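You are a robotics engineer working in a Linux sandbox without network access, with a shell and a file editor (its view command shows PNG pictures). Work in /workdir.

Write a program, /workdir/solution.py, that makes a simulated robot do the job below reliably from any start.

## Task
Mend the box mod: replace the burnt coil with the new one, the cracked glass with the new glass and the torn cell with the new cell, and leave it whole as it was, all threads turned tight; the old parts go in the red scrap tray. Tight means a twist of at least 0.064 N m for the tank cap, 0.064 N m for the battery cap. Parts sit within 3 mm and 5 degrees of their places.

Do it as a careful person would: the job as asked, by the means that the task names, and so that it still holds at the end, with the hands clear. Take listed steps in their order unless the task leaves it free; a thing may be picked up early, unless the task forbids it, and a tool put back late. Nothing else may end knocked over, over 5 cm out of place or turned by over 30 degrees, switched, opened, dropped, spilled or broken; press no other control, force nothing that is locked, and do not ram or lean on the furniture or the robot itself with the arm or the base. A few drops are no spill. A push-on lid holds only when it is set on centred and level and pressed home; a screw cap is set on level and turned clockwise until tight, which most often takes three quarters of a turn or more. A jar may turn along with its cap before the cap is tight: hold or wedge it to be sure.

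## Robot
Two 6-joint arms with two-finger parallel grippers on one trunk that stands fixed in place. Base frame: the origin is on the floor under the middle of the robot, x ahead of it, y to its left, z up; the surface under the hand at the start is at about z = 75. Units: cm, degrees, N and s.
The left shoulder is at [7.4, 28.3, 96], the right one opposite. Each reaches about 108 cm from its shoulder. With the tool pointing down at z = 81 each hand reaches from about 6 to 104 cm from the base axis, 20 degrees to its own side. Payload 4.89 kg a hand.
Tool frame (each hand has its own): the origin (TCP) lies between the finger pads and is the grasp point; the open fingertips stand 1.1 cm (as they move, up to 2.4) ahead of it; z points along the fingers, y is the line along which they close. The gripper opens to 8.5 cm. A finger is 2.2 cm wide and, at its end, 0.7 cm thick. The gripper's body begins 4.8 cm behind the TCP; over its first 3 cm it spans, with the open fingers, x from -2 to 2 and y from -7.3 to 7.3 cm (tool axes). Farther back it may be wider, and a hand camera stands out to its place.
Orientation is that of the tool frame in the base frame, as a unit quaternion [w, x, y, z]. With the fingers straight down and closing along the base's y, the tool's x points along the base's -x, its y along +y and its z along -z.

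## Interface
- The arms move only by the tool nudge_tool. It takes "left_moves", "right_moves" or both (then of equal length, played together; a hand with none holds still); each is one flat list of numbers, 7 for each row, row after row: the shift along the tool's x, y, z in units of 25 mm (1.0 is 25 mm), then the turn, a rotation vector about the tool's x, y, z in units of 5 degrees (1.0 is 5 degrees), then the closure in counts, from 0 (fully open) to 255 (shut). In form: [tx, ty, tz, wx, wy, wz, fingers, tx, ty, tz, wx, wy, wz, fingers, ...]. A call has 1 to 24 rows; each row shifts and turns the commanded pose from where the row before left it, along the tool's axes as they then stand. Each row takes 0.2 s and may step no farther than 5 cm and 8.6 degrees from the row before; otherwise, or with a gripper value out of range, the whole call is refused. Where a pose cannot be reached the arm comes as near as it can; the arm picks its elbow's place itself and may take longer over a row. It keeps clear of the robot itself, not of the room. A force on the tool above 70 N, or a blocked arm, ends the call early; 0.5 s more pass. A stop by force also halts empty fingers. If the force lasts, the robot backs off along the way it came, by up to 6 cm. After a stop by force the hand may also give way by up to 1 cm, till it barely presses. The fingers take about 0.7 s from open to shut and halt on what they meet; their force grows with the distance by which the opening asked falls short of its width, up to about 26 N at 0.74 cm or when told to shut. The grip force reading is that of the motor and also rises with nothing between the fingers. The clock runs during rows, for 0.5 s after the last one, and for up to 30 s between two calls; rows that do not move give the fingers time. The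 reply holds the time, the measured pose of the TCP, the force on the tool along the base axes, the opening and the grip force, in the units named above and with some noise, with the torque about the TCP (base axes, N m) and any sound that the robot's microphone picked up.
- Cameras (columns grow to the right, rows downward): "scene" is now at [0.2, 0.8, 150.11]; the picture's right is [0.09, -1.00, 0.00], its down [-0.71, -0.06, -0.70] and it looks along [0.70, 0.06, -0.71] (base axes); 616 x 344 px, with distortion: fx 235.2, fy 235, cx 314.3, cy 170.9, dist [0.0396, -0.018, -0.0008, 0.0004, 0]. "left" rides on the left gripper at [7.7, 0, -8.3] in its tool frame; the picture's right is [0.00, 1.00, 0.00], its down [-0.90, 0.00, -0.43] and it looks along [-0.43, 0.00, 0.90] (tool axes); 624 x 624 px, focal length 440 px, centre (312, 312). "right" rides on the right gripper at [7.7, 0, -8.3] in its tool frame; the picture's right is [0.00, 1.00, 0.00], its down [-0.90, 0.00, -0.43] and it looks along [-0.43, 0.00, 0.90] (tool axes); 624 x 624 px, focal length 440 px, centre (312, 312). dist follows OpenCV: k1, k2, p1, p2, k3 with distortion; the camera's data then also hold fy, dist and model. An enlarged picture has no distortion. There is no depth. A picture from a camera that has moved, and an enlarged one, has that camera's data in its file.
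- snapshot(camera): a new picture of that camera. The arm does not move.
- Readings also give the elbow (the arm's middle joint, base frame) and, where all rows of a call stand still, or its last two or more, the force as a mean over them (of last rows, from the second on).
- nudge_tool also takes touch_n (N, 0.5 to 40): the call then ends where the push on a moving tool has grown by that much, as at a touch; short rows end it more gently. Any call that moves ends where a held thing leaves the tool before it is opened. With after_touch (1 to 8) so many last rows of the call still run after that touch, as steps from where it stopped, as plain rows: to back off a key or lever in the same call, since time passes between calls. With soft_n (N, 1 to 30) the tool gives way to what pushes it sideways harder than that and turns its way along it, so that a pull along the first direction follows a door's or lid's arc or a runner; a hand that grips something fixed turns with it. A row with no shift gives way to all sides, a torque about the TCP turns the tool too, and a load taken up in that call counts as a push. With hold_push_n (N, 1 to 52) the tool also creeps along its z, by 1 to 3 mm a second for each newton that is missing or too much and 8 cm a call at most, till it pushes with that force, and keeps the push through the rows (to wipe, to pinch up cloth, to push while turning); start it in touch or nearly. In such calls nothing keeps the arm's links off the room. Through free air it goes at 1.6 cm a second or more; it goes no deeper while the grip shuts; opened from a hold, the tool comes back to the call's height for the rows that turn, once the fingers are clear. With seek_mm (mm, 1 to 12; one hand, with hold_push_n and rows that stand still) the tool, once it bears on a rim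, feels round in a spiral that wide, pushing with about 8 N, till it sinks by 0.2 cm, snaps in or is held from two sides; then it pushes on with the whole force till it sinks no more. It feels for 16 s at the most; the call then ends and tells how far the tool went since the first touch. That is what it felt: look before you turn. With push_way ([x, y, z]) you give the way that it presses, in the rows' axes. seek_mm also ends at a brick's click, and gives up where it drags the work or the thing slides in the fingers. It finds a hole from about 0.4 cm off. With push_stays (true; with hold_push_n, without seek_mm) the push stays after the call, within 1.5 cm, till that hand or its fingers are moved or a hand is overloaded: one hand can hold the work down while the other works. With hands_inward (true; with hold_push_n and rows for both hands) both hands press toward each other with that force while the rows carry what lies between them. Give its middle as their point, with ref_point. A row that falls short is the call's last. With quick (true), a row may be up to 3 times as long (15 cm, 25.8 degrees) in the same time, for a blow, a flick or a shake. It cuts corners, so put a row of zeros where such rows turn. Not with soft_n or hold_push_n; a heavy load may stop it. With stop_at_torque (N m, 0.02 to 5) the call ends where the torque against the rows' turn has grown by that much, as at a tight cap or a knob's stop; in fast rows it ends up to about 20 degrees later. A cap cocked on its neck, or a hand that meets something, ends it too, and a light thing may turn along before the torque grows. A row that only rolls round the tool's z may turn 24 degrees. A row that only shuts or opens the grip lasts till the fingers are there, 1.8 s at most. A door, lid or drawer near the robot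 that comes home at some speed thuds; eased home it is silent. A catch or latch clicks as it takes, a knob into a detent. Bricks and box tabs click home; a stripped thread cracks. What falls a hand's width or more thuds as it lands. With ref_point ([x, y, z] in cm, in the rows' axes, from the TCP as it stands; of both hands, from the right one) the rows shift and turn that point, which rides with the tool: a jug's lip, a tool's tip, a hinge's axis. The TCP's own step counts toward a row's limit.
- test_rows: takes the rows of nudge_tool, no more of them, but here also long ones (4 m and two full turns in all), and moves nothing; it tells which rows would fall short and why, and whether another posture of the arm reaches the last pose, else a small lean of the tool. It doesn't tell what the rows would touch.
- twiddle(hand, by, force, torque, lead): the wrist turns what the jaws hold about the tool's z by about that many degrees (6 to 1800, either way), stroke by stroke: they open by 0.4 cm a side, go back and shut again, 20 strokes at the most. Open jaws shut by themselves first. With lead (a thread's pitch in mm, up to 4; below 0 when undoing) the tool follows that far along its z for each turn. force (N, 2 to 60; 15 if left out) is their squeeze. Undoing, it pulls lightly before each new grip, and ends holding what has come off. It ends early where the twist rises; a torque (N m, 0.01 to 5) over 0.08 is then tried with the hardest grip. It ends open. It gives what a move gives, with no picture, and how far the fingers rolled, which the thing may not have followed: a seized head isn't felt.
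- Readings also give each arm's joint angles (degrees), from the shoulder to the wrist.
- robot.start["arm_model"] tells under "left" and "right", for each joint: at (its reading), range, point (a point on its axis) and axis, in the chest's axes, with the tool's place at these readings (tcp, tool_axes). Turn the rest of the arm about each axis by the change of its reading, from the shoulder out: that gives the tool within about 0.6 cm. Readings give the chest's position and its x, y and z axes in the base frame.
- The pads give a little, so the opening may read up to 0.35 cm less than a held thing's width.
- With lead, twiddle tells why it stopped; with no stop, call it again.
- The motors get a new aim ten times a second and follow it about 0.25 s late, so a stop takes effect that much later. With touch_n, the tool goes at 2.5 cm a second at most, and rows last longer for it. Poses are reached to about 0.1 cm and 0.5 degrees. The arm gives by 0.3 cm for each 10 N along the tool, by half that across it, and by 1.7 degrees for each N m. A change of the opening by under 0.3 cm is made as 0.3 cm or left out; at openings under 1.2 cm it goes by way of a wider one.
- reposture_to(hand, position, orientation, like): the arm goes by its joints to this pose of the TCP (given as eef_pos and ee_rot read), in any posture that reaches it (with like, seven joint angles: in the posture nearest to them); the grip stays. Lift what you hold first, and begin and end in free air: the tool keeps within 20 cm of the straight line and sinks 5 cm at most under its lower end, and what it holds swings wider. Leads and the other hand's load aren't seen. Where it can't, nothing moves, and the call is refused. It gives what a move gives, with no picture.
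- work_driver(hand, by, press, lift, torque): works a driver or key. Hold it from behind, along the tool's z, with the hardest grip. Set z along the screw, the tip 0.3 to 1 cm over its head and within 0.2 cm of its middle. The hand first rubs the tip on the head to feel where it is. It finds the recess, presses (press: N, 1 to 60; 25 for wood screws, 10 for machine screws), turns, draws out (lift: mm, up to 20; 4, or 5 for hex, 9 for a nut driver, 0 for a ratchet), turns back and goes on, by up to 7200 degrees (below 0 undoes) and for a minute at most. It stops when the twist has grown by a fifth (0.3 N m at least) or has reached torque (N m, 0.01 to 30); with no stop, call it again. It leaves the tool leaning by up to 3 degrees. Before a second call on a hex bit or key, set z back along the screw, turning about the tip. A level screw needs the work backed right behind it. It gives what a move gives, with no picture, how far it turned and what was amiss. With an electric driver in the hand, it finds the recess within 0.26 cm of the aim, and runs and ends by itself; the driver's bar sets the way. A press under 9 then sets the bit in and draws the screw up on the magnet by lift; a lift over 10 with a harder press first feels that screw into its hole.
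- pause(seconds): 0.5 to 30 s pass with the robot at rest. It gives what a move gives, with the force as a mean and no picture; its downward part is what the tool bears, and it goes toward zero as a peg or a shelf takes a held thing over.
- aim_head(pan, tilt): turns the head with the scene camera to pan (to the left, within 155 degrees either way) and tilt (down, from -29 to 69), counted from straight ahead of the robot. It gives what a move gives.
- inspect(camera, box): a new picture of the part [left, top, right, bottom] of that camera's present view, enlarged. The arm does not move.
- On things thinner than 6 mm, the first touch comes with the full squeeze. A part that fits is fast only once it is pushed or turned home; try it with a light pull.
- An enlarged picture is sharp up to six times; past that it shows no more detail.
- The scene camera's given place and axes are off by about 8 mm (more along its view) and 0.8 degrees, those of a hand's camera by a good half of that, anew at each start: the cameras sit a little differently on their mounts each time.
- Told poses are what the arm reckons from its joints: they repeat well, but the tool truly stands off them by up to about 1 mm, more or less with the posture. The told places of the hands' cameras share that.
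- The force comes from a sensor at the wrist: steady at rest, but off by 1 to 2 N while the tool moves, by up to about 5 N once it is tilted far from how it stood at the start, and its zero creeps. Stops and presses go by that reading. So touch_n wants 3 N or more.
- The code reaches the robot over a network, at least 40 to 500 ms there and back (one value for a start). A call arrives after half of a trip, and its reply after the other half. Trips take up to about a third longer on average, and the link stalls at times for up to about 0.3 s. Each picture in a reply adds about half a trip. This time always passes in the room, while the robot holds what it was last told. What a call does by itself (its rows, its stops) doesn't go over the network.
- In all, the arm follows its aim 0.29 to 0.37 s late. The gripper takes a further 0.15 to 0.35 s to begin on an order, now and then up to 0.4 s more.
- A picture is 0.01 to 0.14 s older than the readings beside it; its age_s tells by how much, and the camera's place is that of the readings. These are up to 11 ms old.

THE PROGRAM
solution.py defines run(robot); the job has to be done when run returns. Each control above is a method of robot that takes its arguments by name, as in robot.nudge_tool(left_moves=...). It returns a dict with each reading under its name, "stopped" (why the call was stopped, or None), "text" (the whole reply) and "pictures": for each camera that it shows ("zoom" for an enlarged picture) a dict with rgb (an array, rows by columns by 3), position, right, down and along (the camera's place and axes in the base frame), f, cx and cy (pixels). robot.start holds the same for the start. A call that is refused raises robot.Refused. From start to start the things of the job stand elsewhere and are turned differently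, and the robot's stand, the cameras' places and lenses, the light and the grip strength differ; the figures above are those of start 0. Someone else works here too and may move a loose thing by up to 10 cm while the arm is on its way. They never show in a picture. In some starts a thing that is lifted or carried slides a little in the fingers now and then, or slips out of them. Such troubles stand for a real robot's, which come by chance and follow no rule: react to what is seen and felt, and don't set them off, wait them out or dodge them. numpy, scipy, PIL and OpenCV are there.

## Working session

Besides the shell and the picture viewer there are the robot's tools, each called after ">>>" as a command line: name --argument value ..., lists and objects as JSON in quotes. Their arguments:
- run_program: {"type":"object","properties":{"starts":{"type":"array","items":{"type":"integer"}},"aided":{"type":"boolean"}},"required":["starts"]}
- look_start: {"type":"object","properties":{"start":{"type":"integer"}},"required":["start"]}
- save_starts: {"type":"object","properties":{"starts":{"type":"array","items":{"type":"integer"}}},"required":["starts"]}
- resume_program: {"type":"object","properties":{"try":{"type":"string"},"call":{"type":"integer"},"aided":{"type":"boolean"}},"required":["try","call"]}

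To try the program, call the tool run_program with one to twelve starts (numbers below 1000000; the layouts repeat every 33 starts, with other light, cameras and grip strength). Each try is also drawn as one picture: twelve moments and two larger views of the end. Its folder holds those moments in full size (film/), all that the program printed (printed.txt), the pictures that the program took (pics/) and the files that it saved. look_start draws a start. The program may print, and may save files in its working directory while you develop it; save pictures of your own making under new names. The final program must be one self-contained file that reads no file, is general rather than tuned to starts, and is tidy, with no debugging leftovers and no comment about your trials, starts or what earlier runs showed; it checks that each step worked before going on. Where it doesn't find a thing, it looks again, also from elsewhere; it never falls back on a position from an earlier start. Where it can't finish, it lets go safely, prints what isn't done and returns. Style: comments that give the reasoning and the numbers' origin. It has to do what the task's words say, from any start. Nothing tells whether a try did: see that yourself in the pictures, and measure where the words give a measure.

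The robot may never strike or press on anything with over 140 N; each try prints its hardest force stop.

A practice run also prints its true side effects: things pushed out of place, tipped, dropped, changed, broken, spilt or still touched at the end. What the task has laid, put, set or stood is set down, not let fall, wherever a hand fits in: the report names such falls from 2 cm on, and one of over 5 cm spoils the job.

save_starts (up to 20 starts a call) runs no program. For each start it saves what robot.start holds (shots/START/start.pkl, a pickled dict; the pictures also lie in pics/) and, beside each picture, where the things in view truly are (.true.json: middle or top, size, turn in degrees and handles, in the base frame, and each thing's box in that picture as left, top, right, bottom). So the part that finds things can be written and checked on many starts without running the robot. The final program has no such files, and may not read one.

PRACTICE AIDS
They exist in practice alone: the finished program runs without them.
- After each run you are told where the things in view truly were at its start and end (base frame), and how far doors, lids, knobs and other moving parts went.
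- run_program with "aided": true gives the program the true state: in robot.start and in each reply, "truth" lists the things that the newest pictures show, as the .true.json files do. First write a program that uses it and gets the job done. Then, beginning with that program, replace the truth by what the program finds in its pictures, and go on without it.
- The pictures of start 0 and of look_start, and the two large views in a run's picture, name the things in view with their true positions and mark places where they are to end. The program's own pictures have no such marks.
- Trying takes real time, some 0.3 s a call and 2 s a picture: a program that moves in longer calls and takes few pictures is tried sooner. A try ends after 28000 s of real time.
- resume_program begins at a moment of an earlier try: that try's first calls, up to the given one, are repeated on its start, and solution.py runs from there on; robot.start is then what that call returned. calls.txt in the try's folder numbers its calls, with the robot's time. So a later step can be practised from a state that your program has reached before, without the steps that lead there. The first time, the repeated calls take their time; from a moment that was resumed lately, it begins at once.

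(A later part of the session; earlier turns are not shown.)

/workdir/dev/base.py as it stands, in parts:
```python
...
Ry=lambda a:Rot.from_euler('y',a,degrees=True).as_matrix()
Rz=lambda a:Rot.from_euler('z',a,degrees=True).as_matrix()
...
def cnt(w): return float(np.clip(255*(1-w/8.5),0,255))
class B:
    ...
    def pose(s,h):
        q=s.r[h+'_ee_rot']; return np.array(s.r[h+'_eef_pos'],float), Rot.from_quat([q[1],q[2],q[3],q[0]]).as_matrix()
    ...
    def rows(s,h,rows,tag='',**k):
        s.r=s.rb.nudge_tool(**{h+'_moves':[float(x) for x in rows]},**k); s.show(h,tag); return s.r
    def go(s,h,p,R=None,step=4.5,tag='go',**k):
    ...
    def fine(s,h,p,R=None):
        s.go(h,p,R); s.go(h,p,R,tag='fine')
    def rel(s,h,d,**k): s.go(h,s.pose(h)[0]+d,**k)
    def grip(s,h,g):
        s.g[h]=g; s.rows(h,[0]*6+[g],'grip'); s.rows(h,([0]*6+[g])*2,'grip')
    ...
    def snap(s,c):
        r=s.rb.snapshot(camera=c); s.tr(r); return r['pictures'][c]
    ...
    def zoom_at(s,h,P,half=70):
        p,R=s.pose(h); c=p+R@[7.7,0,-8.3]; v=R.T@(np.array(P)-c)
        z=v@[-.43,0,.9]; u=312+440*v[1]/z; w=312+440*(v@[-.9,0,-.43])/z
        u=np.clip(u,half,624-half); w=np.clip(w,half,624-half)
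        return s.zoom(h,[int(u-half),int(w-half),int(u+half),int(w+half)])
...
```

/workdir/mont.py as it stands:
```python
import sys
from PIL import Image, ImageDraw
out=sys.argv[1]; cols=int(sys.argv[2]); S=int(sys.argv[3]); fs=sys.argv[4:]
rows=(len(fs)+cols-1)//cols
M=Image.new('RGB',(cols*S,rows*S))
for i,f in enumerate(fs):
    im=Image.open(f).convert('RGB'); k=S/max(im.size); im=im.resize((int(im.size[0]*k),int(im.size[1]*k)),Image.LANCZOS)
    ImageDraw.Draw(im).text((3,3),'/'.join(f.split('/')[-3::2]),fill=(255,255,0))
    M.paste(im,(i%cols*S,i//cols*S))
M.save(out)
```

>>> run_program --starts '[0]' --aided true

```text
start 0: the program ran to its end; ended at 105 s after 26 calls; force stops 0; side effects: tank cap is still touched; picture: runs/006_start0/film.png
truly, at the start (base frame, cm): new glass middle [80.0, 26.9, 76.7], turned -86.0 degrees; new cell middle [72.1, 13.6, 78.5], turned 78.0 degrees; new coil middle [69.0, 21.4, 75.6], turned -19.0 degrees; tank cap middle [74.8, 4.7, 88.0], turned -90.0 degrees; battery cap middle [74.8, 0.9, 84.5], turned -90.0 degrees; cracked glass middle [74.8, 4.7, 85.9], turned -90.0 degrees; scrap tray top [76.2, -14.7, 75.7], turned -99.0 degrees; red scrap tray middle [76.2, -14.7, 76.5], turned -99.0 degrees; box mod middle [74.8, 2.8, 80.5], turned -90.0 degrees; service cradle middle [74.8, 2.8, 77.0], turned -90.0 degrees; new parts holder middle [74.8, 22.0, 76.3], turned -90.0 degrees; puff tester's pump knob middle [87.1, -44.0, 78.2], slid to -0.0 (shut 0.0, open 7.8); 12 V socket switch middle [96.4, 46.2, 80.7], turned to -12.0 degrees (shut -12.0, open 12.0)
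truly, at the end (base frame, cm): new glass middle [80.0, 26.9, 76.7], turned -86.0 degrees; new cell middle [72.1, 13.6, 78.5], turned 78.0 degrees; new coil middle [69.0, 21.4, 75.6], turned -19.0 degrees; tank cap middle [74.8, 4.7, 88.7], turned -1.0 degrees; battery cap middle [74.8, 0.9, 84.5], turned -90.0 degrees; burnt coil middle [74.8, 4.7, 85.2], turned -90.0 degrees; cracked glass middle [74.8, 4.7, 85.9], turned -90.0 degrees; scrap tray top [76.2, -14.7, 75.7], turned -99.0 degrees; box mod middle [74.8, 2.8, 80.5], turned -90.0 degrees; service cradle middle [74.8, 2.8, 77.0], turned -90.0 degrees; new parts holder middle [74.8, 22.0, 76.3], turned -90.0 degrees; red scrap tray middle [76.2, -14.7, 76.5], turned -99.0 degrees; assembled e-cigarette's battery middle [97.6, 2.1, 75.8], turned 178.0 degrees; mains adapter middle [99.3, 18.4, 76.5], turned -124.0 degrees; bare white battery middle [101.4, 0.7, 75.8], turned 176.0 degrees; tobacco cartridge pack middle [103.4, 17.1, 76.0], turned -127.0 degrees
truly, parts that move: puff tester's pump knob slides from 0 (shut) to 78 (open) mm: -0 at the start, -0 to -0 on the way, -0 at the end; 12 V socket switch turns from -12 (shut) to 12 (open) degrees: -12 at the start, -12 to -12 on the way, -12 at the end; blister cover turns from 0 (shut) to 120 (open) degrees: -0 at the start, -0 to -0 on the way, -0 at the end
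, 96.0] rv [0. 0. 0.] F [-0.6, -0.6, -0.6] T [0.09, -0.08, -0.01] w 4.0 gf 0.1 None []
grip r t 22.6 [62.94, -18.98, 96.0] rv [0. 0. 0.] F [-0.4, -0.5, -0.3] T [0.07, -0.07, -0.03] w 4.0 gf 0.0 None []
go l t 26.1 [66.02, 26.01, 89.99] rv [-35.1 -35.6 -84.9] F [0.5, -0.2, 0.3] T [0.1, 0.11, -0.02] w 8.51 gf 0.1 None []
go l t 27.5 [74.75, 21.94, 89.96] rv [-35.5 -34.9 -85.1] F [0.6, -0.5, 0.2] T [0.09, 0.12, -0.04] w 8.51 gf 0.1 None []
go r t 30.8 [74.72, 4.68, 96.0] rv [ 0.   0.1 90. ] F [-0.1, -1.3, 0.0] T [0.2, -0.04, -0.01] w 4.0 gf 0.1 None []
fine r t 31.9 [74.85, 4.78, 96.0] rv [ 0.1  0.1 89.8] F [0.0, -0.7, -0.3] T [0.09, -0.03, -0.02] w 4.0 gf 0.1 None []
go r t 33.2 [74.86, 4.7, 89.79] rv [-0.4 -0.3 89.8] F [0.3, -0.5, 0.8] T [0.07, 0.04, 0.01] w 4.0 gf 0.0 None []
fine r t 34.3 [74.81, 4.7, 89.85] rv [ 0.1  0.1 90.4] F [-0.6, -0.3, 0.7] T [0.06, -0.09, 0.01] w 4.0 gf 0.0 None []
twiddle r t 43.5 [74.8, 4.69, 89.86] rv [  -0.4   -0.2 -179.8] F [0.3, -0.9, 0.8] T [0.12, 0.03, -0.01] w 3.81 gf 0.2 None ['fingers rolled: -90.0', 'strokes: 2']
       new glass [80.0, 26.9, 76.7] [2.5, 2.5, 2.8] -86.0 0 [75.3, 78.1]
       new cell [72.1, 13.6, 78.5] [1.8, 1.8, 6.5] 78.0 0 [75.3, 81.8]
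       new coil [69.0, 21.4, 75.6] [1.2, 1.2, 2.6] -19.0 90 [75.0, 76.2]
       tank cap [74.8, 4.7, 88.1] [2.5, 2.5, 3.8] 0.0 0 [86.2, 90.0]
       battery cap [74.8, 0.9, 84.5] [2.7, 2.7, 2.3] -90.0 0 [83.3, 85.6]
       cracked glass [74.8, 4.7, 85.9] [2.5, 2.5, 2.8] -90.0 0 [84.5, 87.3]
       box mod [74.8, 2.8, 80.5] [6.8, 3.0, 8.8] -90.0 0 [76.1, 84.9]
       service cradle [74.8, 2.8, 77.0] [13.0, 9.0, 3.4] -90.0 0 [75.3, 78.7]
twiddle r t 104.3 [74.79, 4.74, 90.56] rv [  0.7   0.5 179.8] F [-0.4, 0.2, -0.3] T [-0.03, -0.07, -0.03] w 2.52 gf 26.0 it has come off its thread and is still held ['fingers rolled: -720.0', 'strokes: 5', 'stopped: it has come off its thread and is still held']
       new glass [80.0, 26.9, 76.7] [2.5, 2.5, 2.8] -86.0 0 [75.3, 78.1]
       new cell [72.1, 13.6, 78.5] [1.8, 1.8, 6.5] 78.0 0 [75.3, 81.8]
       new coil [69.0, 21.4, 75.6] [1.2, 1.2, 2.6] -19.0 90 [75.0, 76.2]
       tank cap [74.8, 4.7, 88.7] [2.5, 2.5, 3.8] -1.0 1 [86.8, 90.6]
       battery cap [74.8, 0.9, 84.5] [2.7, 2.7, 2.3] -90.0 0 [83.3, 85.6]
       cracked glass [74.8, 4.7, 85.9] [2.5, 2.5, 2.8] -90.0 0 [84.5, 87.3]
       box mod [74.8, 2.8, 80.5] [6.8, 3.0, 8.8] -90.0 0 [76.1, 84.9]
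       service cradle [74.8, 2.8, 77.0] [13.0, 9.0, 3.4] -90.0 0 [75.3, 78.7]
```

```bash
cd /workdir && d=$(ls -d runs/* | tail -1); cat $d/printed.txt | cut -c1-400;  python3 mont.py /tmp/m.png 4 420 $(ls $d/pics/*.png | tail -n +4)
```

```text
grip r t 1.4 [63.46, -18.88, 105.03] rv [0. 0. 0.] F [-0.3, -0.2, -0.2] T [0.03, -0.04, 0.0] w 5.25 gf 0.0 None []
grip r t 2.7 [63.46, -18.88, 105.03] rv [0. 0. 0.] F [-0.1, -0.2, -0.2] T [0.02, -0.02, 0.0] w 5.25 gf 0.1 None []
grip r t 4.4 [63.46, -18.88, 105.03] rv [0. 0. 0.] F [-0.1, 0.0, -0.1] T [0.01, 0.0, 0.01] w 3.51 gf 0.1 None []
grip r t 5.7 [63.46, -18.88, 105.03] rv [0. 0. 0.] F [-0.1, 0.1, -0.1] T [-0.01, -0.02, 0.0] w 3.51 gf 0.1 None []
grip r t 7.2 [63.46, -18.88, 105.03] rv [0. 0. 0.] F [-0.1, -0.3, -0.2] T [0.05, -0.01, 0.02] w 1.85 gf 0.1 None []
grip r t 8.4 [63.46, -18.88, 105.03] rv [0. 0. 0.] F [-0.1, -0.1, -0.1] T [0.01, -0.02, 0.01] w 1.85 gf 0.2 None []
grip r t 9.9 [63.46, -18.88, 105.03] rv [0. 0. 0.] F [0.2, 0.1, -0.2] T [-0.02, 0.02, 0.01] w 0.0 gf 19.3 None []
grip r t 11.1 [63.46, -18.88, 105.03] rv [0. 0. 0.] F [-0.2, 0.0, -0.2] T [0.0, -0.02, 0.01] w 0.0 gf 19.4 None []
go r t 13.2 [62.94, -18.99, 78.97] rv [0.  0.1 0. ] F [-0.8, -1.1, -0.2] T [0.16, -0.12, 0.01] w 0.0 gf 19.3 None []
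go r t 16.5 [62.99, -19.03, 77.41] rv [0. 0. 0.] F [0.5, -0.2, 1.4] T [0.04, 0.09, 0.0] w 0.0 gf 19.5 stopped in row 13 (right hand): the force on the tool changed by as much as was asked; the commanded pose now lies on the row's line, as far along as the tool got ["stopped in row 13 (right hand): the force on the tool changed by as much as was asked; the commanded pose now lies on the row's line,
pause r t 17.8 [62.99, -19.03, 77.41] rv [0. 0. 0.] F [0.7, -0.5, 0.9] T [0.06, 0.1, 0.01] w 0.0 gf 19.7 None []
go r t 19.6 [62.95, -19.01, 96.01] rv [ 0.  -0.1  0. ] F [-0.6, -0.6, -0.6] T [0.09, -0.08, -0.03] w 0.0 gf 19.8 None []
grip r t 21.4 [62.94, -18.98, 96.0] rv [0. 0. 0.] F [-0.6, -0.6, -0.6] T [0.09, -0.08, -0.01] w 4.0 gf 0.1 None []
grip r t 22.6 [62.94, -18.98, 96.0] rv [0. 0. 0.] F [-0.4, -0.5, -0.3] T [0.07, -0.07, -0.03] w 4.0 gf 0.0 None []
go l t 26.1 [66.02, 26.01, 89.99] rv [-35.1 -35.6 -84.9] F [0.5, -0.2, 0.3] T [0.1, 0.11, -0.02] w 8.51 gf 0.1 None []
go l t 27.5 [74.75, 21.94, 89.96] rv [-35.5 -34.9 -85.1] F [0.6, -0.5, 0.2] T [0.09, 0.12, -0.04] w 8.51 gf 0.1 None []
go r t 30.8 [74.72, 4.68, 96.0] rv [ 0.   0.1 90. ] F [-0.1, -1.3, 0.0] T [0.2, -0.04, -0.01] w 4.0 gf 0.1 None []
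fine r t 31.9 [74.85, 4.78, 96.0] rv [ 0.1  0.1 89.8] F [0.0, -0.7, -0.3] T [0.09, -0.03, -0.02] w 4.0 gf 0.1 None []
go r t 33.2 [74.86, 4.7, 89.79] rv [-0.4 -0.3 89.8] F [0.3, -0.5, 0.8] T [0.07, 0.04, 0.01] w 4.0 gf 0.0 None []
fine r t 34.3 [74.81, 4.7, 89.85] rv [ 0.1  0.1 90.4] F [-0.6, -0.3, 0.7] T [0.06, -0.09, 0.01] w 4.0 gf 0.0 None []
twiddle r t 43.5 [74.8, 4.69, 89.86] rv [  -0.4   -0.2 -179.8] F [0.3, -0.9, 0.8] T [0.12, 0.03, -0.01] w 3.81 gf 0.2 None ['fingers rolled: -90.0', 'strokes: 2']
       new glass [80.0, 26.9, 76.7] [2.5, 2.5, 2.8] -86.0 0 [75.3, 78.1]
       new cell [72.1, 13.6, 78.5] [1.8, 1.8, 6.5] 78.0 0 [75.3, 81.8]
       new coil [69.0, 21.4, 75.6] [1.2, 1.2, 2.6] -19.0 90 [75.0, 76.2]
       tank cap [74.8, 4.7, 88.1] [2.5, 2.5, 3.8] 0.0 0 [86.2, 90.0]
       battery cap [74.8, 0.9, 84.5] [2.7, 2.7, 2.3] -90.0 0 [83.3, 85.6]
       cracked glass [74.8, 4.7, 85.9] [2.5, 2.5, 2.8] -90.0 0 [84.5, 87.3]
       box mod [74.8, 2.8, 80.5] [6.8, 3.0, 8.8] -90.0 0 [76.1, 84.9]
       service cradle [74.8, 2.8, 77.0] [13.0, 9.0, 3.4] -90.0 0 [75.3, 78.7]
twiddle r t 104.3 [74.79, 4.74, 90.56] rv [  0.7   0.5 179.8] F [-0.4, 0.2, -0.3] T [-0.03, -0.07, -0.03] w 2.52 gf 26.0 it has come off its thread and is still held ['fingers rolled: -720.0', 'strokes: 5', 'stopped: it has come off its thread and is still held']
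       new glass [80.0, 26.9, 76.7] [2.5, 2.5, 2.8] -86.0 0 [75.3, 78.1]
       new cell [72.1, 13.6, 78.5] [1.8, 1.8, 6.5] 78.0 0 [75.3, 81.8]
       new coil [69.0, 21.4, 75.6] [1.2, 1.2, 2.6] -19.0 90 [75.0, 76.2]
       tank cap [74.8, 4.7, 88.7] [2.5, 2.5, 3.8] -1.0 1 [86.8, 90.6]
       battery cap [74.8, 0.9, 84.5] [2.7, 2.7, 2.3] -90.0 0 [83.3, 85.6]
       cracked glass [74.8, 4.7, 85.9] [2.5, 2.5, 2.8] -90.0 0 [84.5, 87.3]
       box mod [74.8, 2.8, 80.5] [6.8, 3.0, 8.8] -90.0 0 [76.1, 84.9]
       service cradle [74.8, 2.8, 77.0] [13.0, 9.0, 3.4] -90.0 0 [75.3, 78.7]
```

View /tmp/m.png

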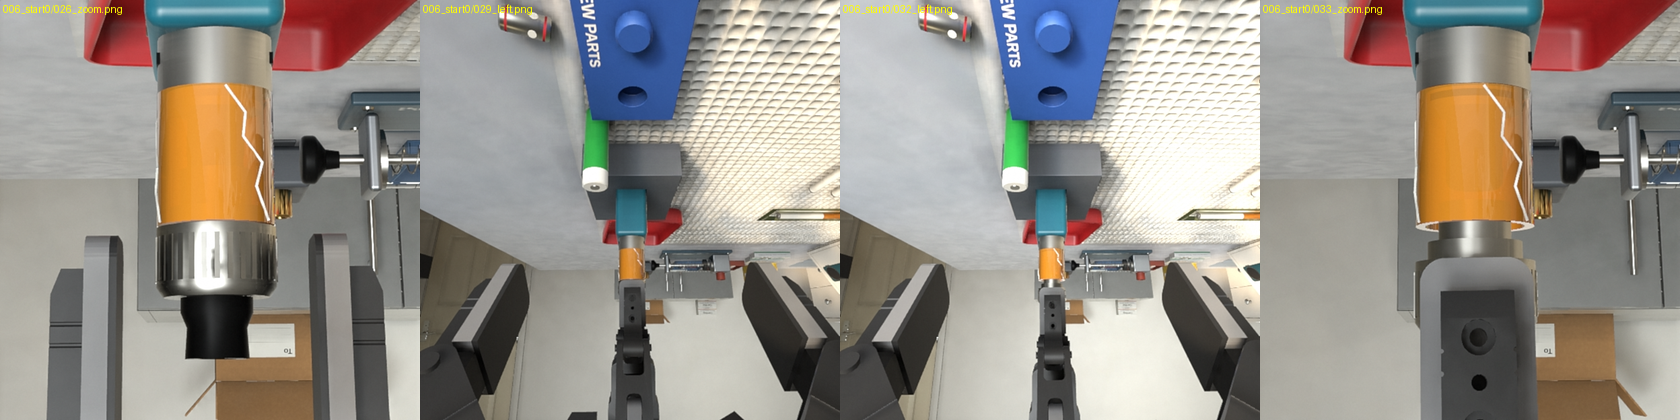

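```bash
cd /workdir && cat > dev/e2.py <<'E'
def run(robot):
    b=B(robot); R='right'; L='left'
    T=np.array([74.8,4.7,0]); Z=np.array([0,0,1.])
    b.go(R,T+Z*93,step=0.5)
    b.zoom_at(L,T+Z*88,100)
    b.zoom_at(R,T+Z*87,100)
    b.go(R,[62,-8,93],D)
    b.zoom_at(L,T+Z*87)
    b.go(R,[62,-8,80],D)
    b.go(R,[62,-8,77],D,step=0.15,touch_n=3)
    b.grip(R,cnt(4))
    b.go(R,[62,-8,95],D)
    b.snap(R)
    b.go(R,T+Z*95,Rz(90)@D)
    b.zoom_at(R,T+Z*87,60)
    b.fine(R,T+Z*88.0,Rz(90)@D)
    b.grip(R,cnt(2.3))
    for i in range(6): b.rel(R,Z*0.15,step=0.1)
    b.go(R,T+Z*94,step=1)
    b.zoom_at(L,T+Z*86,60)
    b.snap(L)
    b.go(R,[76,-12,94],Rz(90)@D)
    b.go(R,[76,-12,80],Rz(90)@D)
    b.go(R,[76,-12,77],step=0.15,touch_n=3)
    b.grip(R,cnt(3.5))
    b.go(R,[76,-12,95])
    b.go(R,T+Z*95,Rz(90)@D)
    b.zoom_at(R,T+Z*86,60)
    b.fine(R,T+Z*87.6,Rz(90)@D)
    b.grip(R,255)
    for i in range(12): b.rel(R,Z*0.2,step=0.1)
    b.snap(L)
    b.go(R,T+Z*94,step=1)
    b.zoom_at(L,T+Z*86,60)
    b.zoom_at(R,T+Z*85,60)
    b.snap(L)
E
cat dev/base.py dev/e2.py > solution.py; cat > last.sh <<'E'
#!/bin/bash
# show last run's log and a montage
d=$(ls -d runs/* | tail -1); echo $d; cat $d/printed.txt | grep -v -E '^ +(new|service)' | sed -e 's/stopped in row \([0-9]*\) ([a-z]* hand): the force on the tool changed.*/TOUCH row \1/' | cut -c1-${W:-260}
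python3 mont.py /tmp/m.png ${C:-4} ${S:-420} $(ls $d/pics/*.png | grep -v /000_)
E
chmod +x last.sh
```

```text
(no output)
```

>>> resume_program --try "006_start0" --call 26 --aided true

```text
start 0: the program ran to its end; ended at 181 s after 55 calls; force stops 0; side effects: coil burnt is still touched; picture: runs/007_start0/film.png
truly, at the start (base frame, cm): new glass middle [80.0, 26.9, 76.7], turned -86.0 degrees; new cell middle [72.1, 13.6, 78.5], turned 78.0 degrees; new coil middle [69.0, 21.4, 75.6], turned -19.0 degrees; tank cap middle [74.8, 4.7, 88.0], turned -90.0 degrees; battery cap middle [74.8, 0.9, 84.5], turned -90.0 degrees; cracked glass middle [74.8, 4.7, 85.9], turned -90.0 degrees; scrap tray top [76.2, -14.7, 75.7], turned -99.0 degrees; red scrap tray middle [76.2, -14.7, 76.5], turned -99.0 degrees; box mod middle [74.8, 2.8, 80.5], turned -90.0 degrees; service cradle middle [74.8, 2.8, 77.0], turned -90.0 degrees; new parts holder middle [74.8, 22.0, 76.3], turned -90.0 degrees; puff tester's pump knob middle [87.1, -44.0, 78.2], slid to -0.0 (shut 0.0, open 7.8); 12 V socket switch middle [96.4, 46.2, 80.7], turned to -12.0 degrees (shut -12.0, open 12.0)
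truly, at the end (base frame, cm): new cell middle [72.1, 13.6, 78.5], turned 78.0 degrees; new coil middle [69.0, 21.4, 75.6], turned -19.0 degrees; tank cap middle [62.1, -8.0, 76.9], turned 179.0 degrees; battery cap middle [74.8, 0.9, 84.5], turned -90.0 degrees; burnt coil middle [74.8, 4.8, 91.6], turned -90.0 degrees; cracked glass middle [76.0, -12.0, 77.1], turned -90.0 degrees; scrap tray top [76.2, -14.7, 75.7], turned -99.0 degrees; new parts holder middle [74.8, 22.0, 76.3], turned -90.0 degrees; box mod middle [74.8, 2.8, 80.5], turned -90.0 degrees; service cradle middle [74.8, 2.8, 77.0], turned -90.0 degrees; charging lead middle [95.0, 20.2, 75.5]; red scrap tray middle [76.2, -14.7, 76.5], turned -99.0 degrees; mains adapter middle [99.3, 18.4, 76.5], turned -124.0 degrees; USB plug middle [97.4, 14.3, 75.8], turned -123.0 degrees; assembled e-cigarette's battery middle [97.6, 2.1, 75.8], turned 178.0 degrees; tobacco cartridge pack middle [103.4, 17.1, 76.0], turned -127.0 degrees
truly, parts that move: puff tester's pump knob slides from 0 (shut) to 78 (open) mm: -0 at the start, -0 to -0 on the way, -0 at the end; 12 V socket switch turns from -12 (shut) to 12 (open) degrees: -12 at the start, -12 to -12 on the way, -12 at the end; blister cover turns from 0 (shut) to 120 (open) degrees: -0 at the start, -0 to -0 on the way, -0 at the end
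rv [-0.1 -0.5 89.7] F [-0.2, -0.4, -0.3] T [0.05, -0.02, -0.03] w 1.18 gf 25.9 None ['heard: pop']
go r t 167.4 [74.79, 4.68, 88.68] rv [-0.1 -0.5 89.7] F [-0.2, -0.3, 0.2] T [0.04, -0.04, -0.02] w 1.18 gf 26.0 None []
go r t 168.9 [74.79, 4.67, 88.88] rv [-0.1 -0.5 89.7] F [-0.1, 0.2, 0.6] T [-0.02, -0.03, -0.02] w 1.18 gf 25.8 None []
go r t 170.4 [74.79, 4.67, 89.12] rv [-0.1 -0.5 89.7] F [-0.2, 0.6, 0.6] T [-0.08, -0.05, -0.02] w 1.18 gf 25.6 None []
go r t 171.9 [74.78, 4.67, 89.33] rv [-0.1 -0.5 89.7] F [1.0, 0.4, -0.4] T [-0.04, 0.13, -0.01] w 1.18 gf 25.9 None []
go r t 173.4 [74.78, 4.65, 89.5] rv [-0.1 -0.5 89.7] F [0.5, 0.4, -0.5] T [-0.06, 0.08, -0.02] w 1.18 gf 26.0 None []
go r t 174.8 [74.79, 4.66, 89.71] rv [-0.1 -0.5 89.7] F [0.0, 0.3, -0.5] T [-0.05, -0.02, -0.02] w 1.18 gf 26.4 None []
go r t 176.3 [74.78, 4.65, 89.95] rv [-0.1 -0.5 89.7] F [0.0, 0.0, -1.0] T [-0.02, -0.01, -0.01] w 1.18 gf 26.1 None []
go r t 177.8 [74.77, 4.64, 90.13] rv [-0.1 -0.5 89.7] F [-0.5, -0.1, -0.5] T [0.0, -0.08, -0.02] w 1.18 gf 25.6 None []
       new glass [80.0, 26.9, 76.7] [2.5, 2.5, 2.8] -86.0 0 [75.3, 78.1]
       new cell [72.1, 13.6, 78.5] [1.8, 1.8, 6.5] 78.0 0 [75.3, 81.8]
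       new coil [69.0, 21.4, 75.6] [1.2, 1.2, 2.6] -19.0 90 [75.0, 76.2]
       tank cap [62.1, -8.0, 76.9] [2.5, 2.5, 3.8] 179.0 0 [75.0, 78.8]
       battery cap [74.8, 0.9, 84.5] [2.7, 2.7, 2.3] -90.0 0 [83.3, 85.6]
       burnt coil [74.8, 4.7, 87.7] [1.2, 1.2, 2.6] -90.0 0 [86.4, 89.0]
       cracked glass [76.0, -12.0, 77.1] [2.5, 2.5, 2.8] -90.0 0 [75.7, 78.5]
       box mod [74.8, 2.8, 80.5] [6.8, 3.0, 8.8] -90.0 0 [76.1, 84.9]
       service cradle [74.8, 2.8, 77.0] [13.0, 9.0, 3.4] -90.0 0 [75.3, 78.7]
go r t 179.7 [74.76, 4.78, 94.05] rv [-0.1 -0.4 89.7] F [0.0, -0.3, -0.2] T [0.04, -0.01, -0.02] w 1.18 gf 25.7 None []
       new glass [80.0, 26.9, 76.7] [2.5, 2.5, 2.8] -86.0 0 [75.3, 78.1]
       new cell [72.1, 13.6, 78.5] [1.8, 1.8, 6.5] 78.0 0 [75.3, 81.8]
       new coil [69.0, 21.4, 75.6] [1.2, 1.2, 2.6] -19.0 90 [75.0, 76.2]
       tank cap [62.1, -8.0, 76.9] [2.5, 2.5, 3.8] 179.0 0 [75.0, 78.8]
       battery cap [74.8, 0.9, 84.5] [2.7, 2.7, 2.3] -90.0 0 [83.3, 85.6]
       burnt coil [74.8, 4.8, 91.6] [1.2, 1.2, 2.6] -90.0 0 [90.3, 92.9]
       cracked glass [76.0, -12.0, 77.1] [2.5, 2.5, 2.8] -90.0 0 [75.7, 78.5]
       box mod [74.8, 2.8, 80.5] [6.8, 3.0, 8.8] -90.0 0 [76.1, 84.9]
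       service cradle [74.8, 2.8, 77.0] [13.0, 9.0, 3.4] -90.0 0 [75.3, 78.7]
```

```bash
cd /workdir && ./last.sh
```

```text
runs/007_start0
go r t 106.9 [74.79, 4.75, 93.02] rv [  0.7   0.5 179.8] F [0.1, -0.6, 0.0] T [0.09, 0.0, -0.02] w 2.52 gf 25.9 None []
go r t 113.1 [62.01, -8.11, 93.01] rv [-0.1  0.2  0. ] F [0.1, -0.2, -0.1] T [0.05, 0.01, -0.02] w 2.52 gf 26.1 None []
go r t 114.9 [62.07, -7.96, 80.05] rv [ 0.3 -0.3  0.1] F [-0.3, -0.5, 0.2] T [0.07, -0.04, 0.0] w 2.52 gf 26.2 None []
go r t 118.0 [62.1, -7.94, 78.71] rv [-0.1  0.   0.1] F [-0.5, 0.2, 0.6] T [-0.02, -0.1, 0.0] w 2.52 gf 25.7 TOUCH row 11
grip r t 119.4 [62.1, -7.94, 78.71] rv [-0.1  0.   0.1] F [-0.5, 0.0, 0.0] T [0.01, -0.07, 0.02] w 4.0 gf 0.1 None []
grip r t 120.7 [62.1, -7.94, 78.71] rv [-0.1  0.   0.1] F [-0.6, -0.1, 0.1] T [0.02, -0.09, 0.01] w 4.0 gf 0.0 None []
go r t 122.4 [61.94, -8.0, 95.0] rv [0.  0.  0.1] F [-0.1, -0.4, -0.6] T [0.06, -0.02, -0.01] w 4.0 gf 0.1 None []
       tank cap [62.1, -8.0, 76.9] [2.5, 2.5, 3.8] 179.0 0 [75.0, 78.8]
       battery cap [74.8, 0.9, 84.5] [2.7, 2.7, 2.3] -90.0 0 [83.3, 85.6]
       cracked glass [74.8, 4.7, 85.9] [2.5, 2.5, 2.8] -90.0 0 [84.5, 87.3]
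       box mod [74.8, 2.8, 80.5] [6.8, 3.0, 8.8] -90.0 0 [76.1, 84.9]
go r t 126.0 [74.91, 4.6, 95.04] rv [ 0.4  0.1 90. ] F [0.0, -0.1, -0.2] T [0.01, 0.0, -0.01] w 4.0 gf 0.1 None []
go r t 127.7 [74.79, 4.75, 87.94] rv [-0.4 -0.1 89.8] F [0.1, -0.1, 0.6] T [0.01, 0.01, 0.01] w 4.0 gf 0.0 None []
fine r t 128.7 [74.82, 4.72, 88.02] rv [ 0.4  0.  89.9] F [-0.3, -0.3, 0.4] T [0.05, -0.06, -0.01] w 4.0 gf 0.0 None []
grip r t 130.4 [74.82, 4.72, 88.02] rv [ 0.4  0.  89.9] F [-0.3, -0.5, 0.2] T [0.06, -0.06, -0.01] w 2.48 gf 17.9 None []
grip r t 131.7 [74.82, 4.72, 88.02] rv [ 0.4  0.  89.9] F [0.0, -0.3, 0.0] T [0.06, -0.01, -0.02] w 2.48 gf 17.6 None []
go r t 133.0 [74.8, 4.7, 88.14] rv [ 0.4  0.  89.9] F [0.0, -0.2, 0.2] T [0.03, -0.02, -0.02] w 2.48 gf 17.2 None []
go r t 134.3 [74.8, 4.73, 88.3] rv [ 0.4  0.  89.9] F [0.1, -0.3, 0.2] T [0.05, 0.01, -0.01] w 2.48 gf 17.0 None []
go r t 135.5 [74.8, 4.71, 88.4] rv [ 0.4  0.  89.9] F [-0.2, -0.1, 0.2] T [0.03, -0.05, -0.01] w 2.48 gf 17.1 None []
go r t 136.9 [74.79, 4.72, 88.57] rv [ 0.3  0.  89.9] F [-0.2, 0.2, -0.3] T [-0.02, -0.04, -0.01] w 2.48 gf 17.4 None []
go r t 138.2 [74.81, 4.7, 88.72] rv [ 0.3  0.  89.9] F [-0.2, -0.2, -0.3] T [0.03, -0.05, -0.02] w 2.48 gf 17.2 None []
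go r t 139.5 [74.8, 4.73, 88.85] rv [ 0.4  0.  89.9] F [0.0, -0.6, -0.3] T [0.09, -0.01, -0.02] w 2.48 gf 17.5 None []
go r t 141.6 [74.83, 4.71, 94.02] rv [ 0.4  0.  89.9] F [0.2, -0.7, -0.3] T [0.1, 0.02, -0.02] w 2.48 gf 17.4 None []
       tank cap [62.1, -8.0, 76.9] [2.5, 2.5, 3.8] 179.0 0 [75.0, 78.8]
       battery cap [74.8, 0.9, 84.5] [2.7, 2.7, 2.3] -90.0 0 [83.3, 85.6]
       burnt coil [74.8, 4.7, 85.2] [1.2, 1.2, 2.6] -90.0 0 [83.9, 86.5]
       cracked glass [74.8, 4.7, 91.9] [2.5, 2.5, 2.8] -90.0 0 [90.5, 93.3]
       box mod [74.8, 2.8, 80.5] [6.8, 3.0, 8.8] -90.0 0 [76.1, 84.9]
go r t 143.9 [76.01, -12.06, 94.06] rv [-0.1  0.3 89.8] F [0.0, -0.8, 0.2] T [0.1, 0.0, -0.01] w 2.48 gf 17.9 None []
go r t 145.7 [76.03, -11.93, 80.0] rv [-0.5 -0.1 89.8] F [0.2, 0.1, 0.7] T [-0.02, 0.02, 0.01] w 2.48 gf 17.0 None []
go r t 148.2 [76.02, -11.92, 79.24] rv [-0.5 -0.1 89.8] F [0.3, -0.2, 1.0] T [0.02, 0.02, -0.01] w 2.48 gf 17.2 TOUCH row 9
grip r t 149.7 [76.01, -11.92, 79.23] rv [-0.5 -0.1 89.8] F [0.2, -0.2, 0.5] T [0.03, 0.01, -0.01] w 3.51 gf 0.0 None []
grip r t 151.0 [76.01, -11.92, 79.24] rv [-0.5 -0.1 89.8] F [0.3, -0.3, 0.4] T [0.03, 0.04, -0.01] w 3.51 gf 0.1 None []
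go r t 152.7 [76.05, -12.13, 94.96] rv [-0.5 -0.1 89.8] F [0.0, -0.1, -0.1] T [0.02, -0.01, -0.03] w 3.51 gf 0.1 None []
go r t 154.3 [74.7, 4.73, 95.09] rv [ 0.1  0.1 90.3] F [0.3, -0.3, 0.3] T [0.06, 0.03, 0.0] w 3.51 gf 0.1 None []
go r t 155.9 [74.86, 4.7, 87.59] rv [ 0.3  0.1 90.3] F [0.5, -0.3, 0.3] T [0.04, 0.05, 0.01] w 3.51 gf 0.1 None []
fine r t 157.2 [74.84, 4.69, 87.6] rv [-0.1 -0.4 89.7] F [0.3, -0.3, 0.2] T [0.03, 0.02, 0.0] w 3.51 gf 0.0 None []
grip r t 158.9 [74.83, 4.69, 87.6] rv [-0.1 -0.4 89.7] F [-0.4, 0.0, 0.2] T [0.0, -0.03, 0.0] w 1.18 gf 25.7 None []
grip r t 160.1 [74.84, 4.69, 87.6] rv [-0.1 -0.4 89.7] F [-0.2, -0.2, -0.1] T [0.02, 0.0, 0.0] w 1.18 gf 25.9 None []
go r t 161.6 [74.84, 4.68, 87.75] rv [-0.1 -0.4 89.7] F [0.6, -0.4, -1.4] T [0.03, 0.08, 0.0] w 1.18 gf 26.4 None []
go r t 163.1 [74.85, 4.68, 87.99] rv [-0.1 -0.4 89.7] F [0.7, -0.4, -2.7] T [0.04, 0.11, -0.02] w 1.18 gf 25.7 None []
go r t 164.5 [74.76, 4.65, 88.18] rv [-0.1 -0.5 89.7] F [0.8, 0.6, -2.3] T [-0.07, -0.01, -0.02] w 1.18 gf 25.8 None []
go r t 166.0 [74.81, 4.68, 88.52] rv [-0.1 -0.5 89.7] F [-0.2, -0.4, -0.3] T [0.05, -0.02, -0.03] w 1.18 gf 25.9 None ['heard: pop']
go r t 167.4 [74.79, 4.68, 88.68] rv [-0.1 -0.5 89.7] F [-0.2, -0.3, 0.2] T [0.04, -0.04, -0.02] w 1.18 gf 26.0 None []
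go r t 168.9 [74.79, 4.67, 88.88] rv [-0.1 -0.5 89.7] F [-0.1, 0.2, 0.6] T [-0.02, -0.03, -0.02] w 1.18 gf 25.8 None []
go r t 170.4 [74.79, 4.67, 89.12] rv [-0.1 -0.5 89.7] F [-0.2, 0.6, 0.6] T [-0.08, -0.05, -0.02] w 1.18 gf 25.6 None []
go r t 171.9 [74.78, 4.67, 89.33] rv [-0.1 -0.5 89.7] F [1.0, 0.4, -0.4] T [-0.04, 0.13, -0.01] w 1.18 gf 25.9 None []
go r t 173.4 [74.78, 4.65, 89.5] rv [-0.1 -0.5 89.7] F [0.5, 0.4, -0.5] T [-0.06, 0.08, -0.02] w 1.18 gf 26.0 None []
go r t 174.8 [74.79, 4.66, 89.71] rv [-0.1 -0.5 89.7] F [0.0, 0.3, -0.5] T [-0.05, -0.02, -0.02] w 1.18 gf 26.4 None []
go r t 176.3 [74.78, 4.65, 89.95] rv [-0.1 -0.5 89.7] F [0.0, 0.0, -1.0] T [-0.02, -0.01, -0.01] w 1.18 gf 26.1 None []
go r t 177.8 [74.77, 4.64, 90.13] rv [-0.1 -0.5 89.7] F [-0.5, -0.1, -0.5] T [0.0, -0.08, -0.02] w 1.18 gf 25.6 None []
       tank cap [62.1, -8.0, 76.9] [2.5, 2.5, 3.8] 179.0 0 [75.0, 78.8]
       battery cap [74.8, 0.9, 84.5] [2.7, 2.7, 2.3] -90.0 0 [83.3, 85.6]
       burnt coil [74.8, 4.7, 87.7] [1.2, 1.2, 2.6] -90.0 0 [86.4, 89.0]
       cracked glass [76.0, -12.0, 77.1] [2.5, 2.5, 2.8] -90.0 0 [75.7, 78.5]
       box mod [74.8, 2.8, 80.5] [6.8, 3.0, 8.8] -90.0 0 [76.1, 84.9]
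go r t 179.7 [74.76, 4.78, 94.05] rv [-0.1 -0.4 89.7] F [0.0, -0.3, -0.2] T [0.04, -0.01, -0.02] w 1.18 gf 25.7 None []
       tank cap [62.1, -8.0, 76.9] [2.5, 2.5, 3.8] 179.0 0 [75.0, 78.8]
       battery cap [74.8, 0.9, 84.5] [2.7, 2.7, 2.3] -90.0 0 [83.3, 85.6]
       burnt coil [74.8, 4.8, 91.6] [1.2, 1.2, 2.6] -90.0 0 [90.3, 92.9]
       cracked glass [76.0, -12.0, 77.1] [2.5, 2.5, 2.8] -90.0 0 [75.7, 78.5]
       box mod [74.8, 2.8, 80.5] [6.8, 3.0, 8.8] -90.0 0 [76.1, 84.9]
```

View /tmp/m.png

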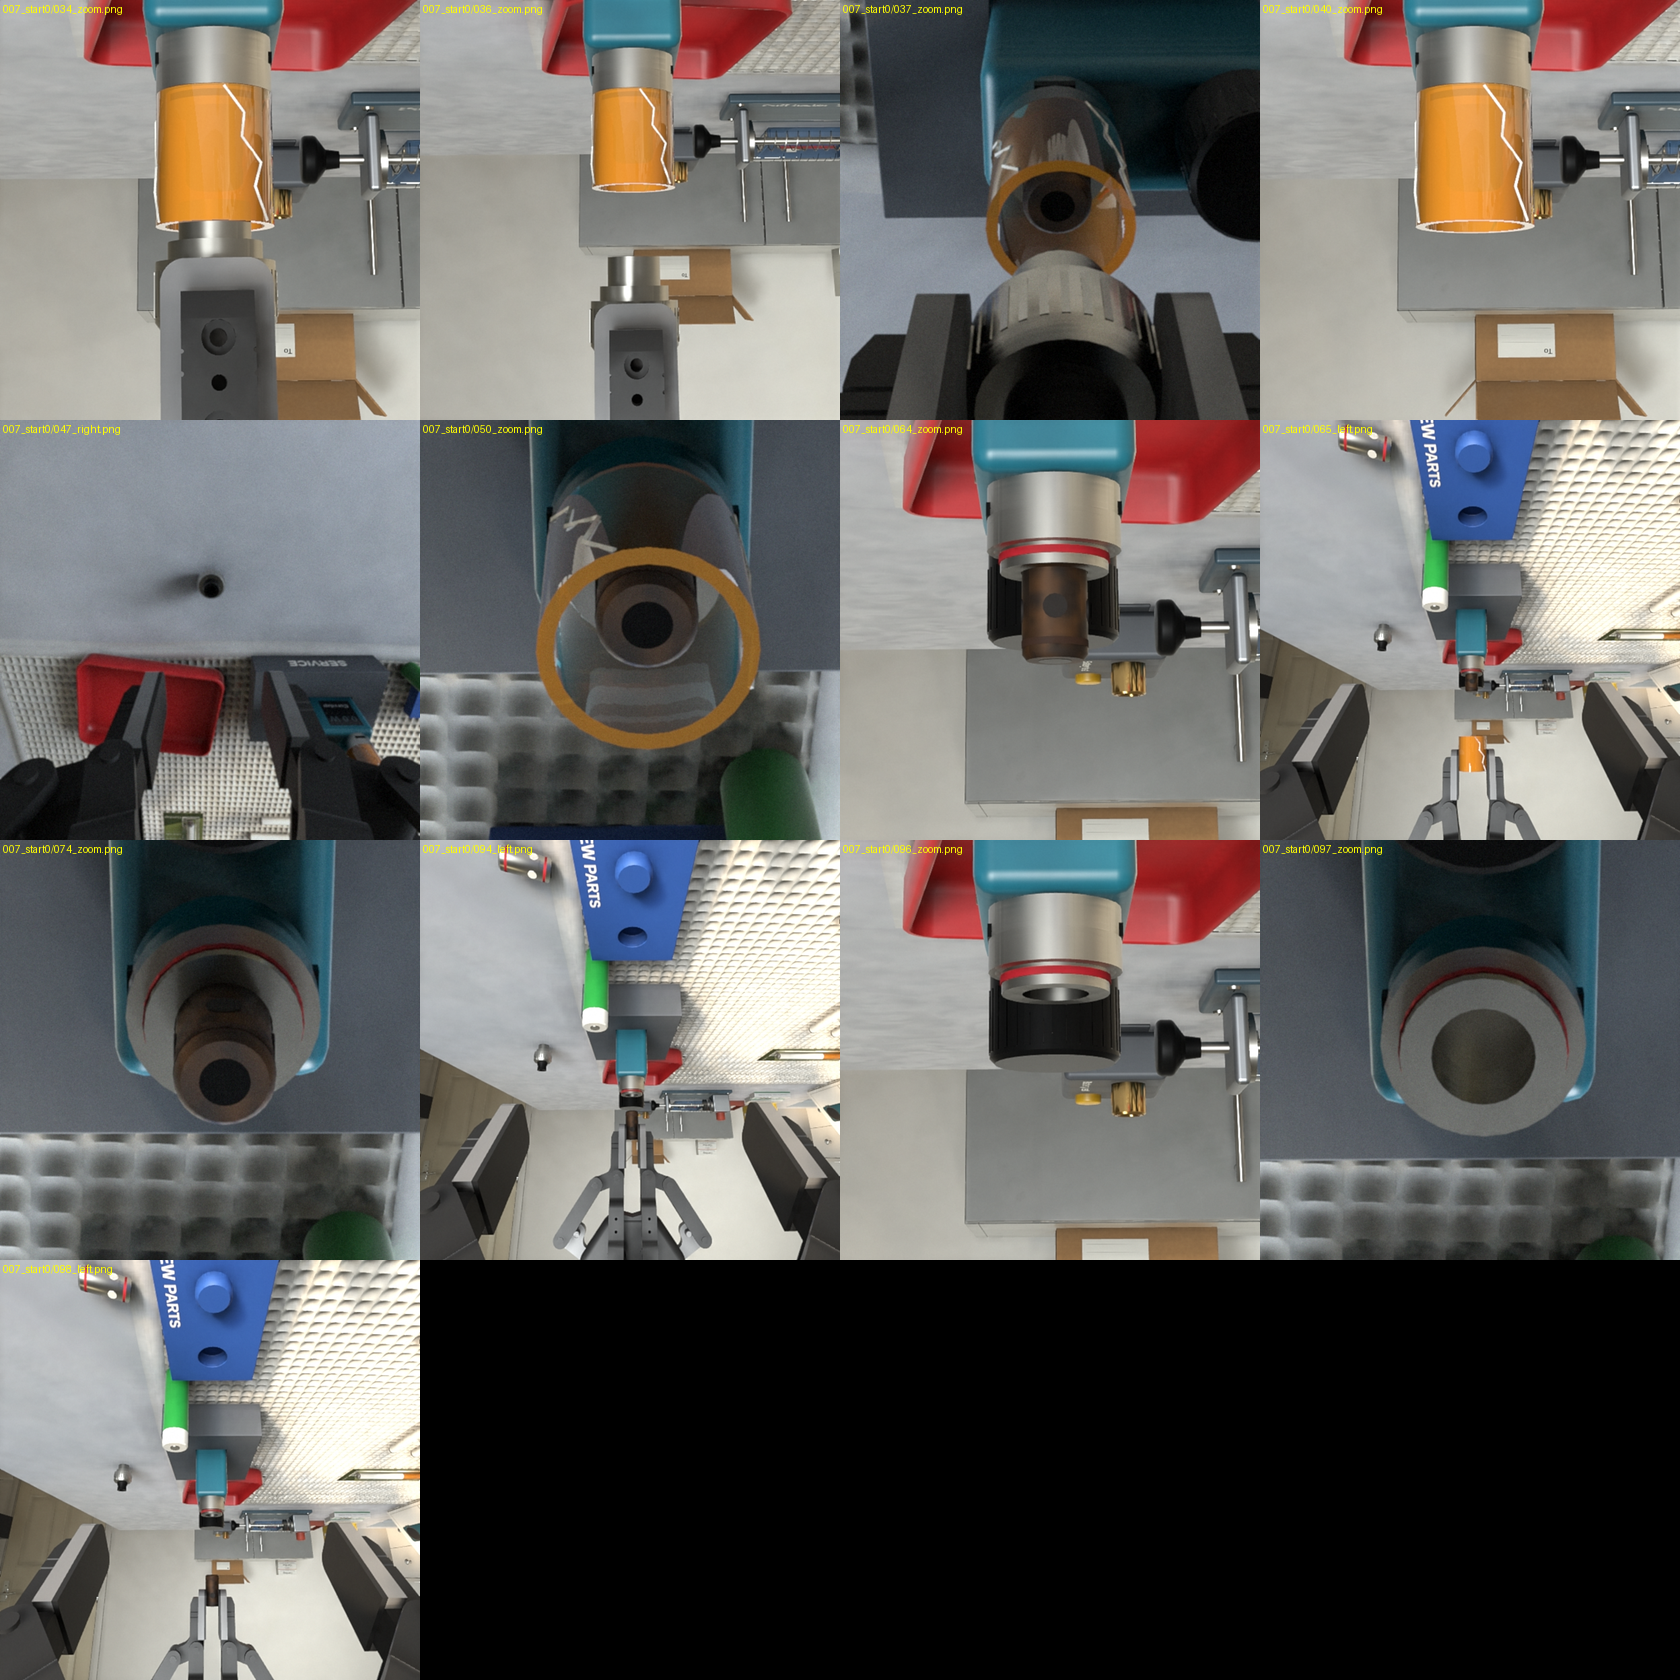

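```bash
cd /workdir && cat > dev/e3.py <<'E'
def run(robot):
    b=B(robot); R='right'; L='left'
    T=np.array([74.8,4.7,0]); Z=np.array([0,0,1.]); C=np.array([74.8,0.9,0])
    show=b.show; b.show=lambda *a:None
    b.go(R,[76,-17,94],Rz(90)@D); b.go(R,[76,-17,80],Rz(90)@D)
    b.go(R,[76,-17,77],step=0.15,touch_n=3); b.grip(R,cnt(4.0)); b.go(R,[76,-17,95])
    b.go(R,C+Z*95,Rz(90)@D)
    def step(d,w=(0,0,0)):
        p,Rm=b.pose(R)
        b.rows(R,list(Rm.T@np.array(d)/2.5)+list(Rm.T@np.array(w)/5)+[b.g[R]])
        p2,R2=b.pose(R)
        print(d,w,'err',np.round(p2-p-d,2),np.round(Rot.from_matrix(R2@Rm.T).as_rotvec(degrees=True)-w,1))
    for d in (0,0,.02,.02,.05,.05,-.05,-.05,.1,-.1,.1,.2,-.2,.3,-.3,.5,-.5,1,-1,2,-2): step([d,0,0])
    for d in (-.2,-.2,-.5,-.5,-1,1): step([0,0,d])
    for w in (.1,.2,-.2,.4,-.4,1,-1): step([0,0,0],[w,0,0])
    for w in (.4,-.4,5,-5): step([0,0,0],[0,0,w])
    b.go(L,[60,14,92],Rz(-45)@Ry(-45)@D)
    b.go(L,[64,10,89],Rz(-40)@Ry(-45)@D)
    b.show=show
    b.fine(R,C+Z*86.5,Rz(90)@D)
    b.grip(R,255)
    for i in range(6):
        b.rows(R,[0,0,0,0,0,-2,255]*3,'turn')
    b.snap(L)
    b.rel(R,Z*0.1)
E
cat dev/base.py dev/e3.py > solution.py
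```

```text
(no output)
```

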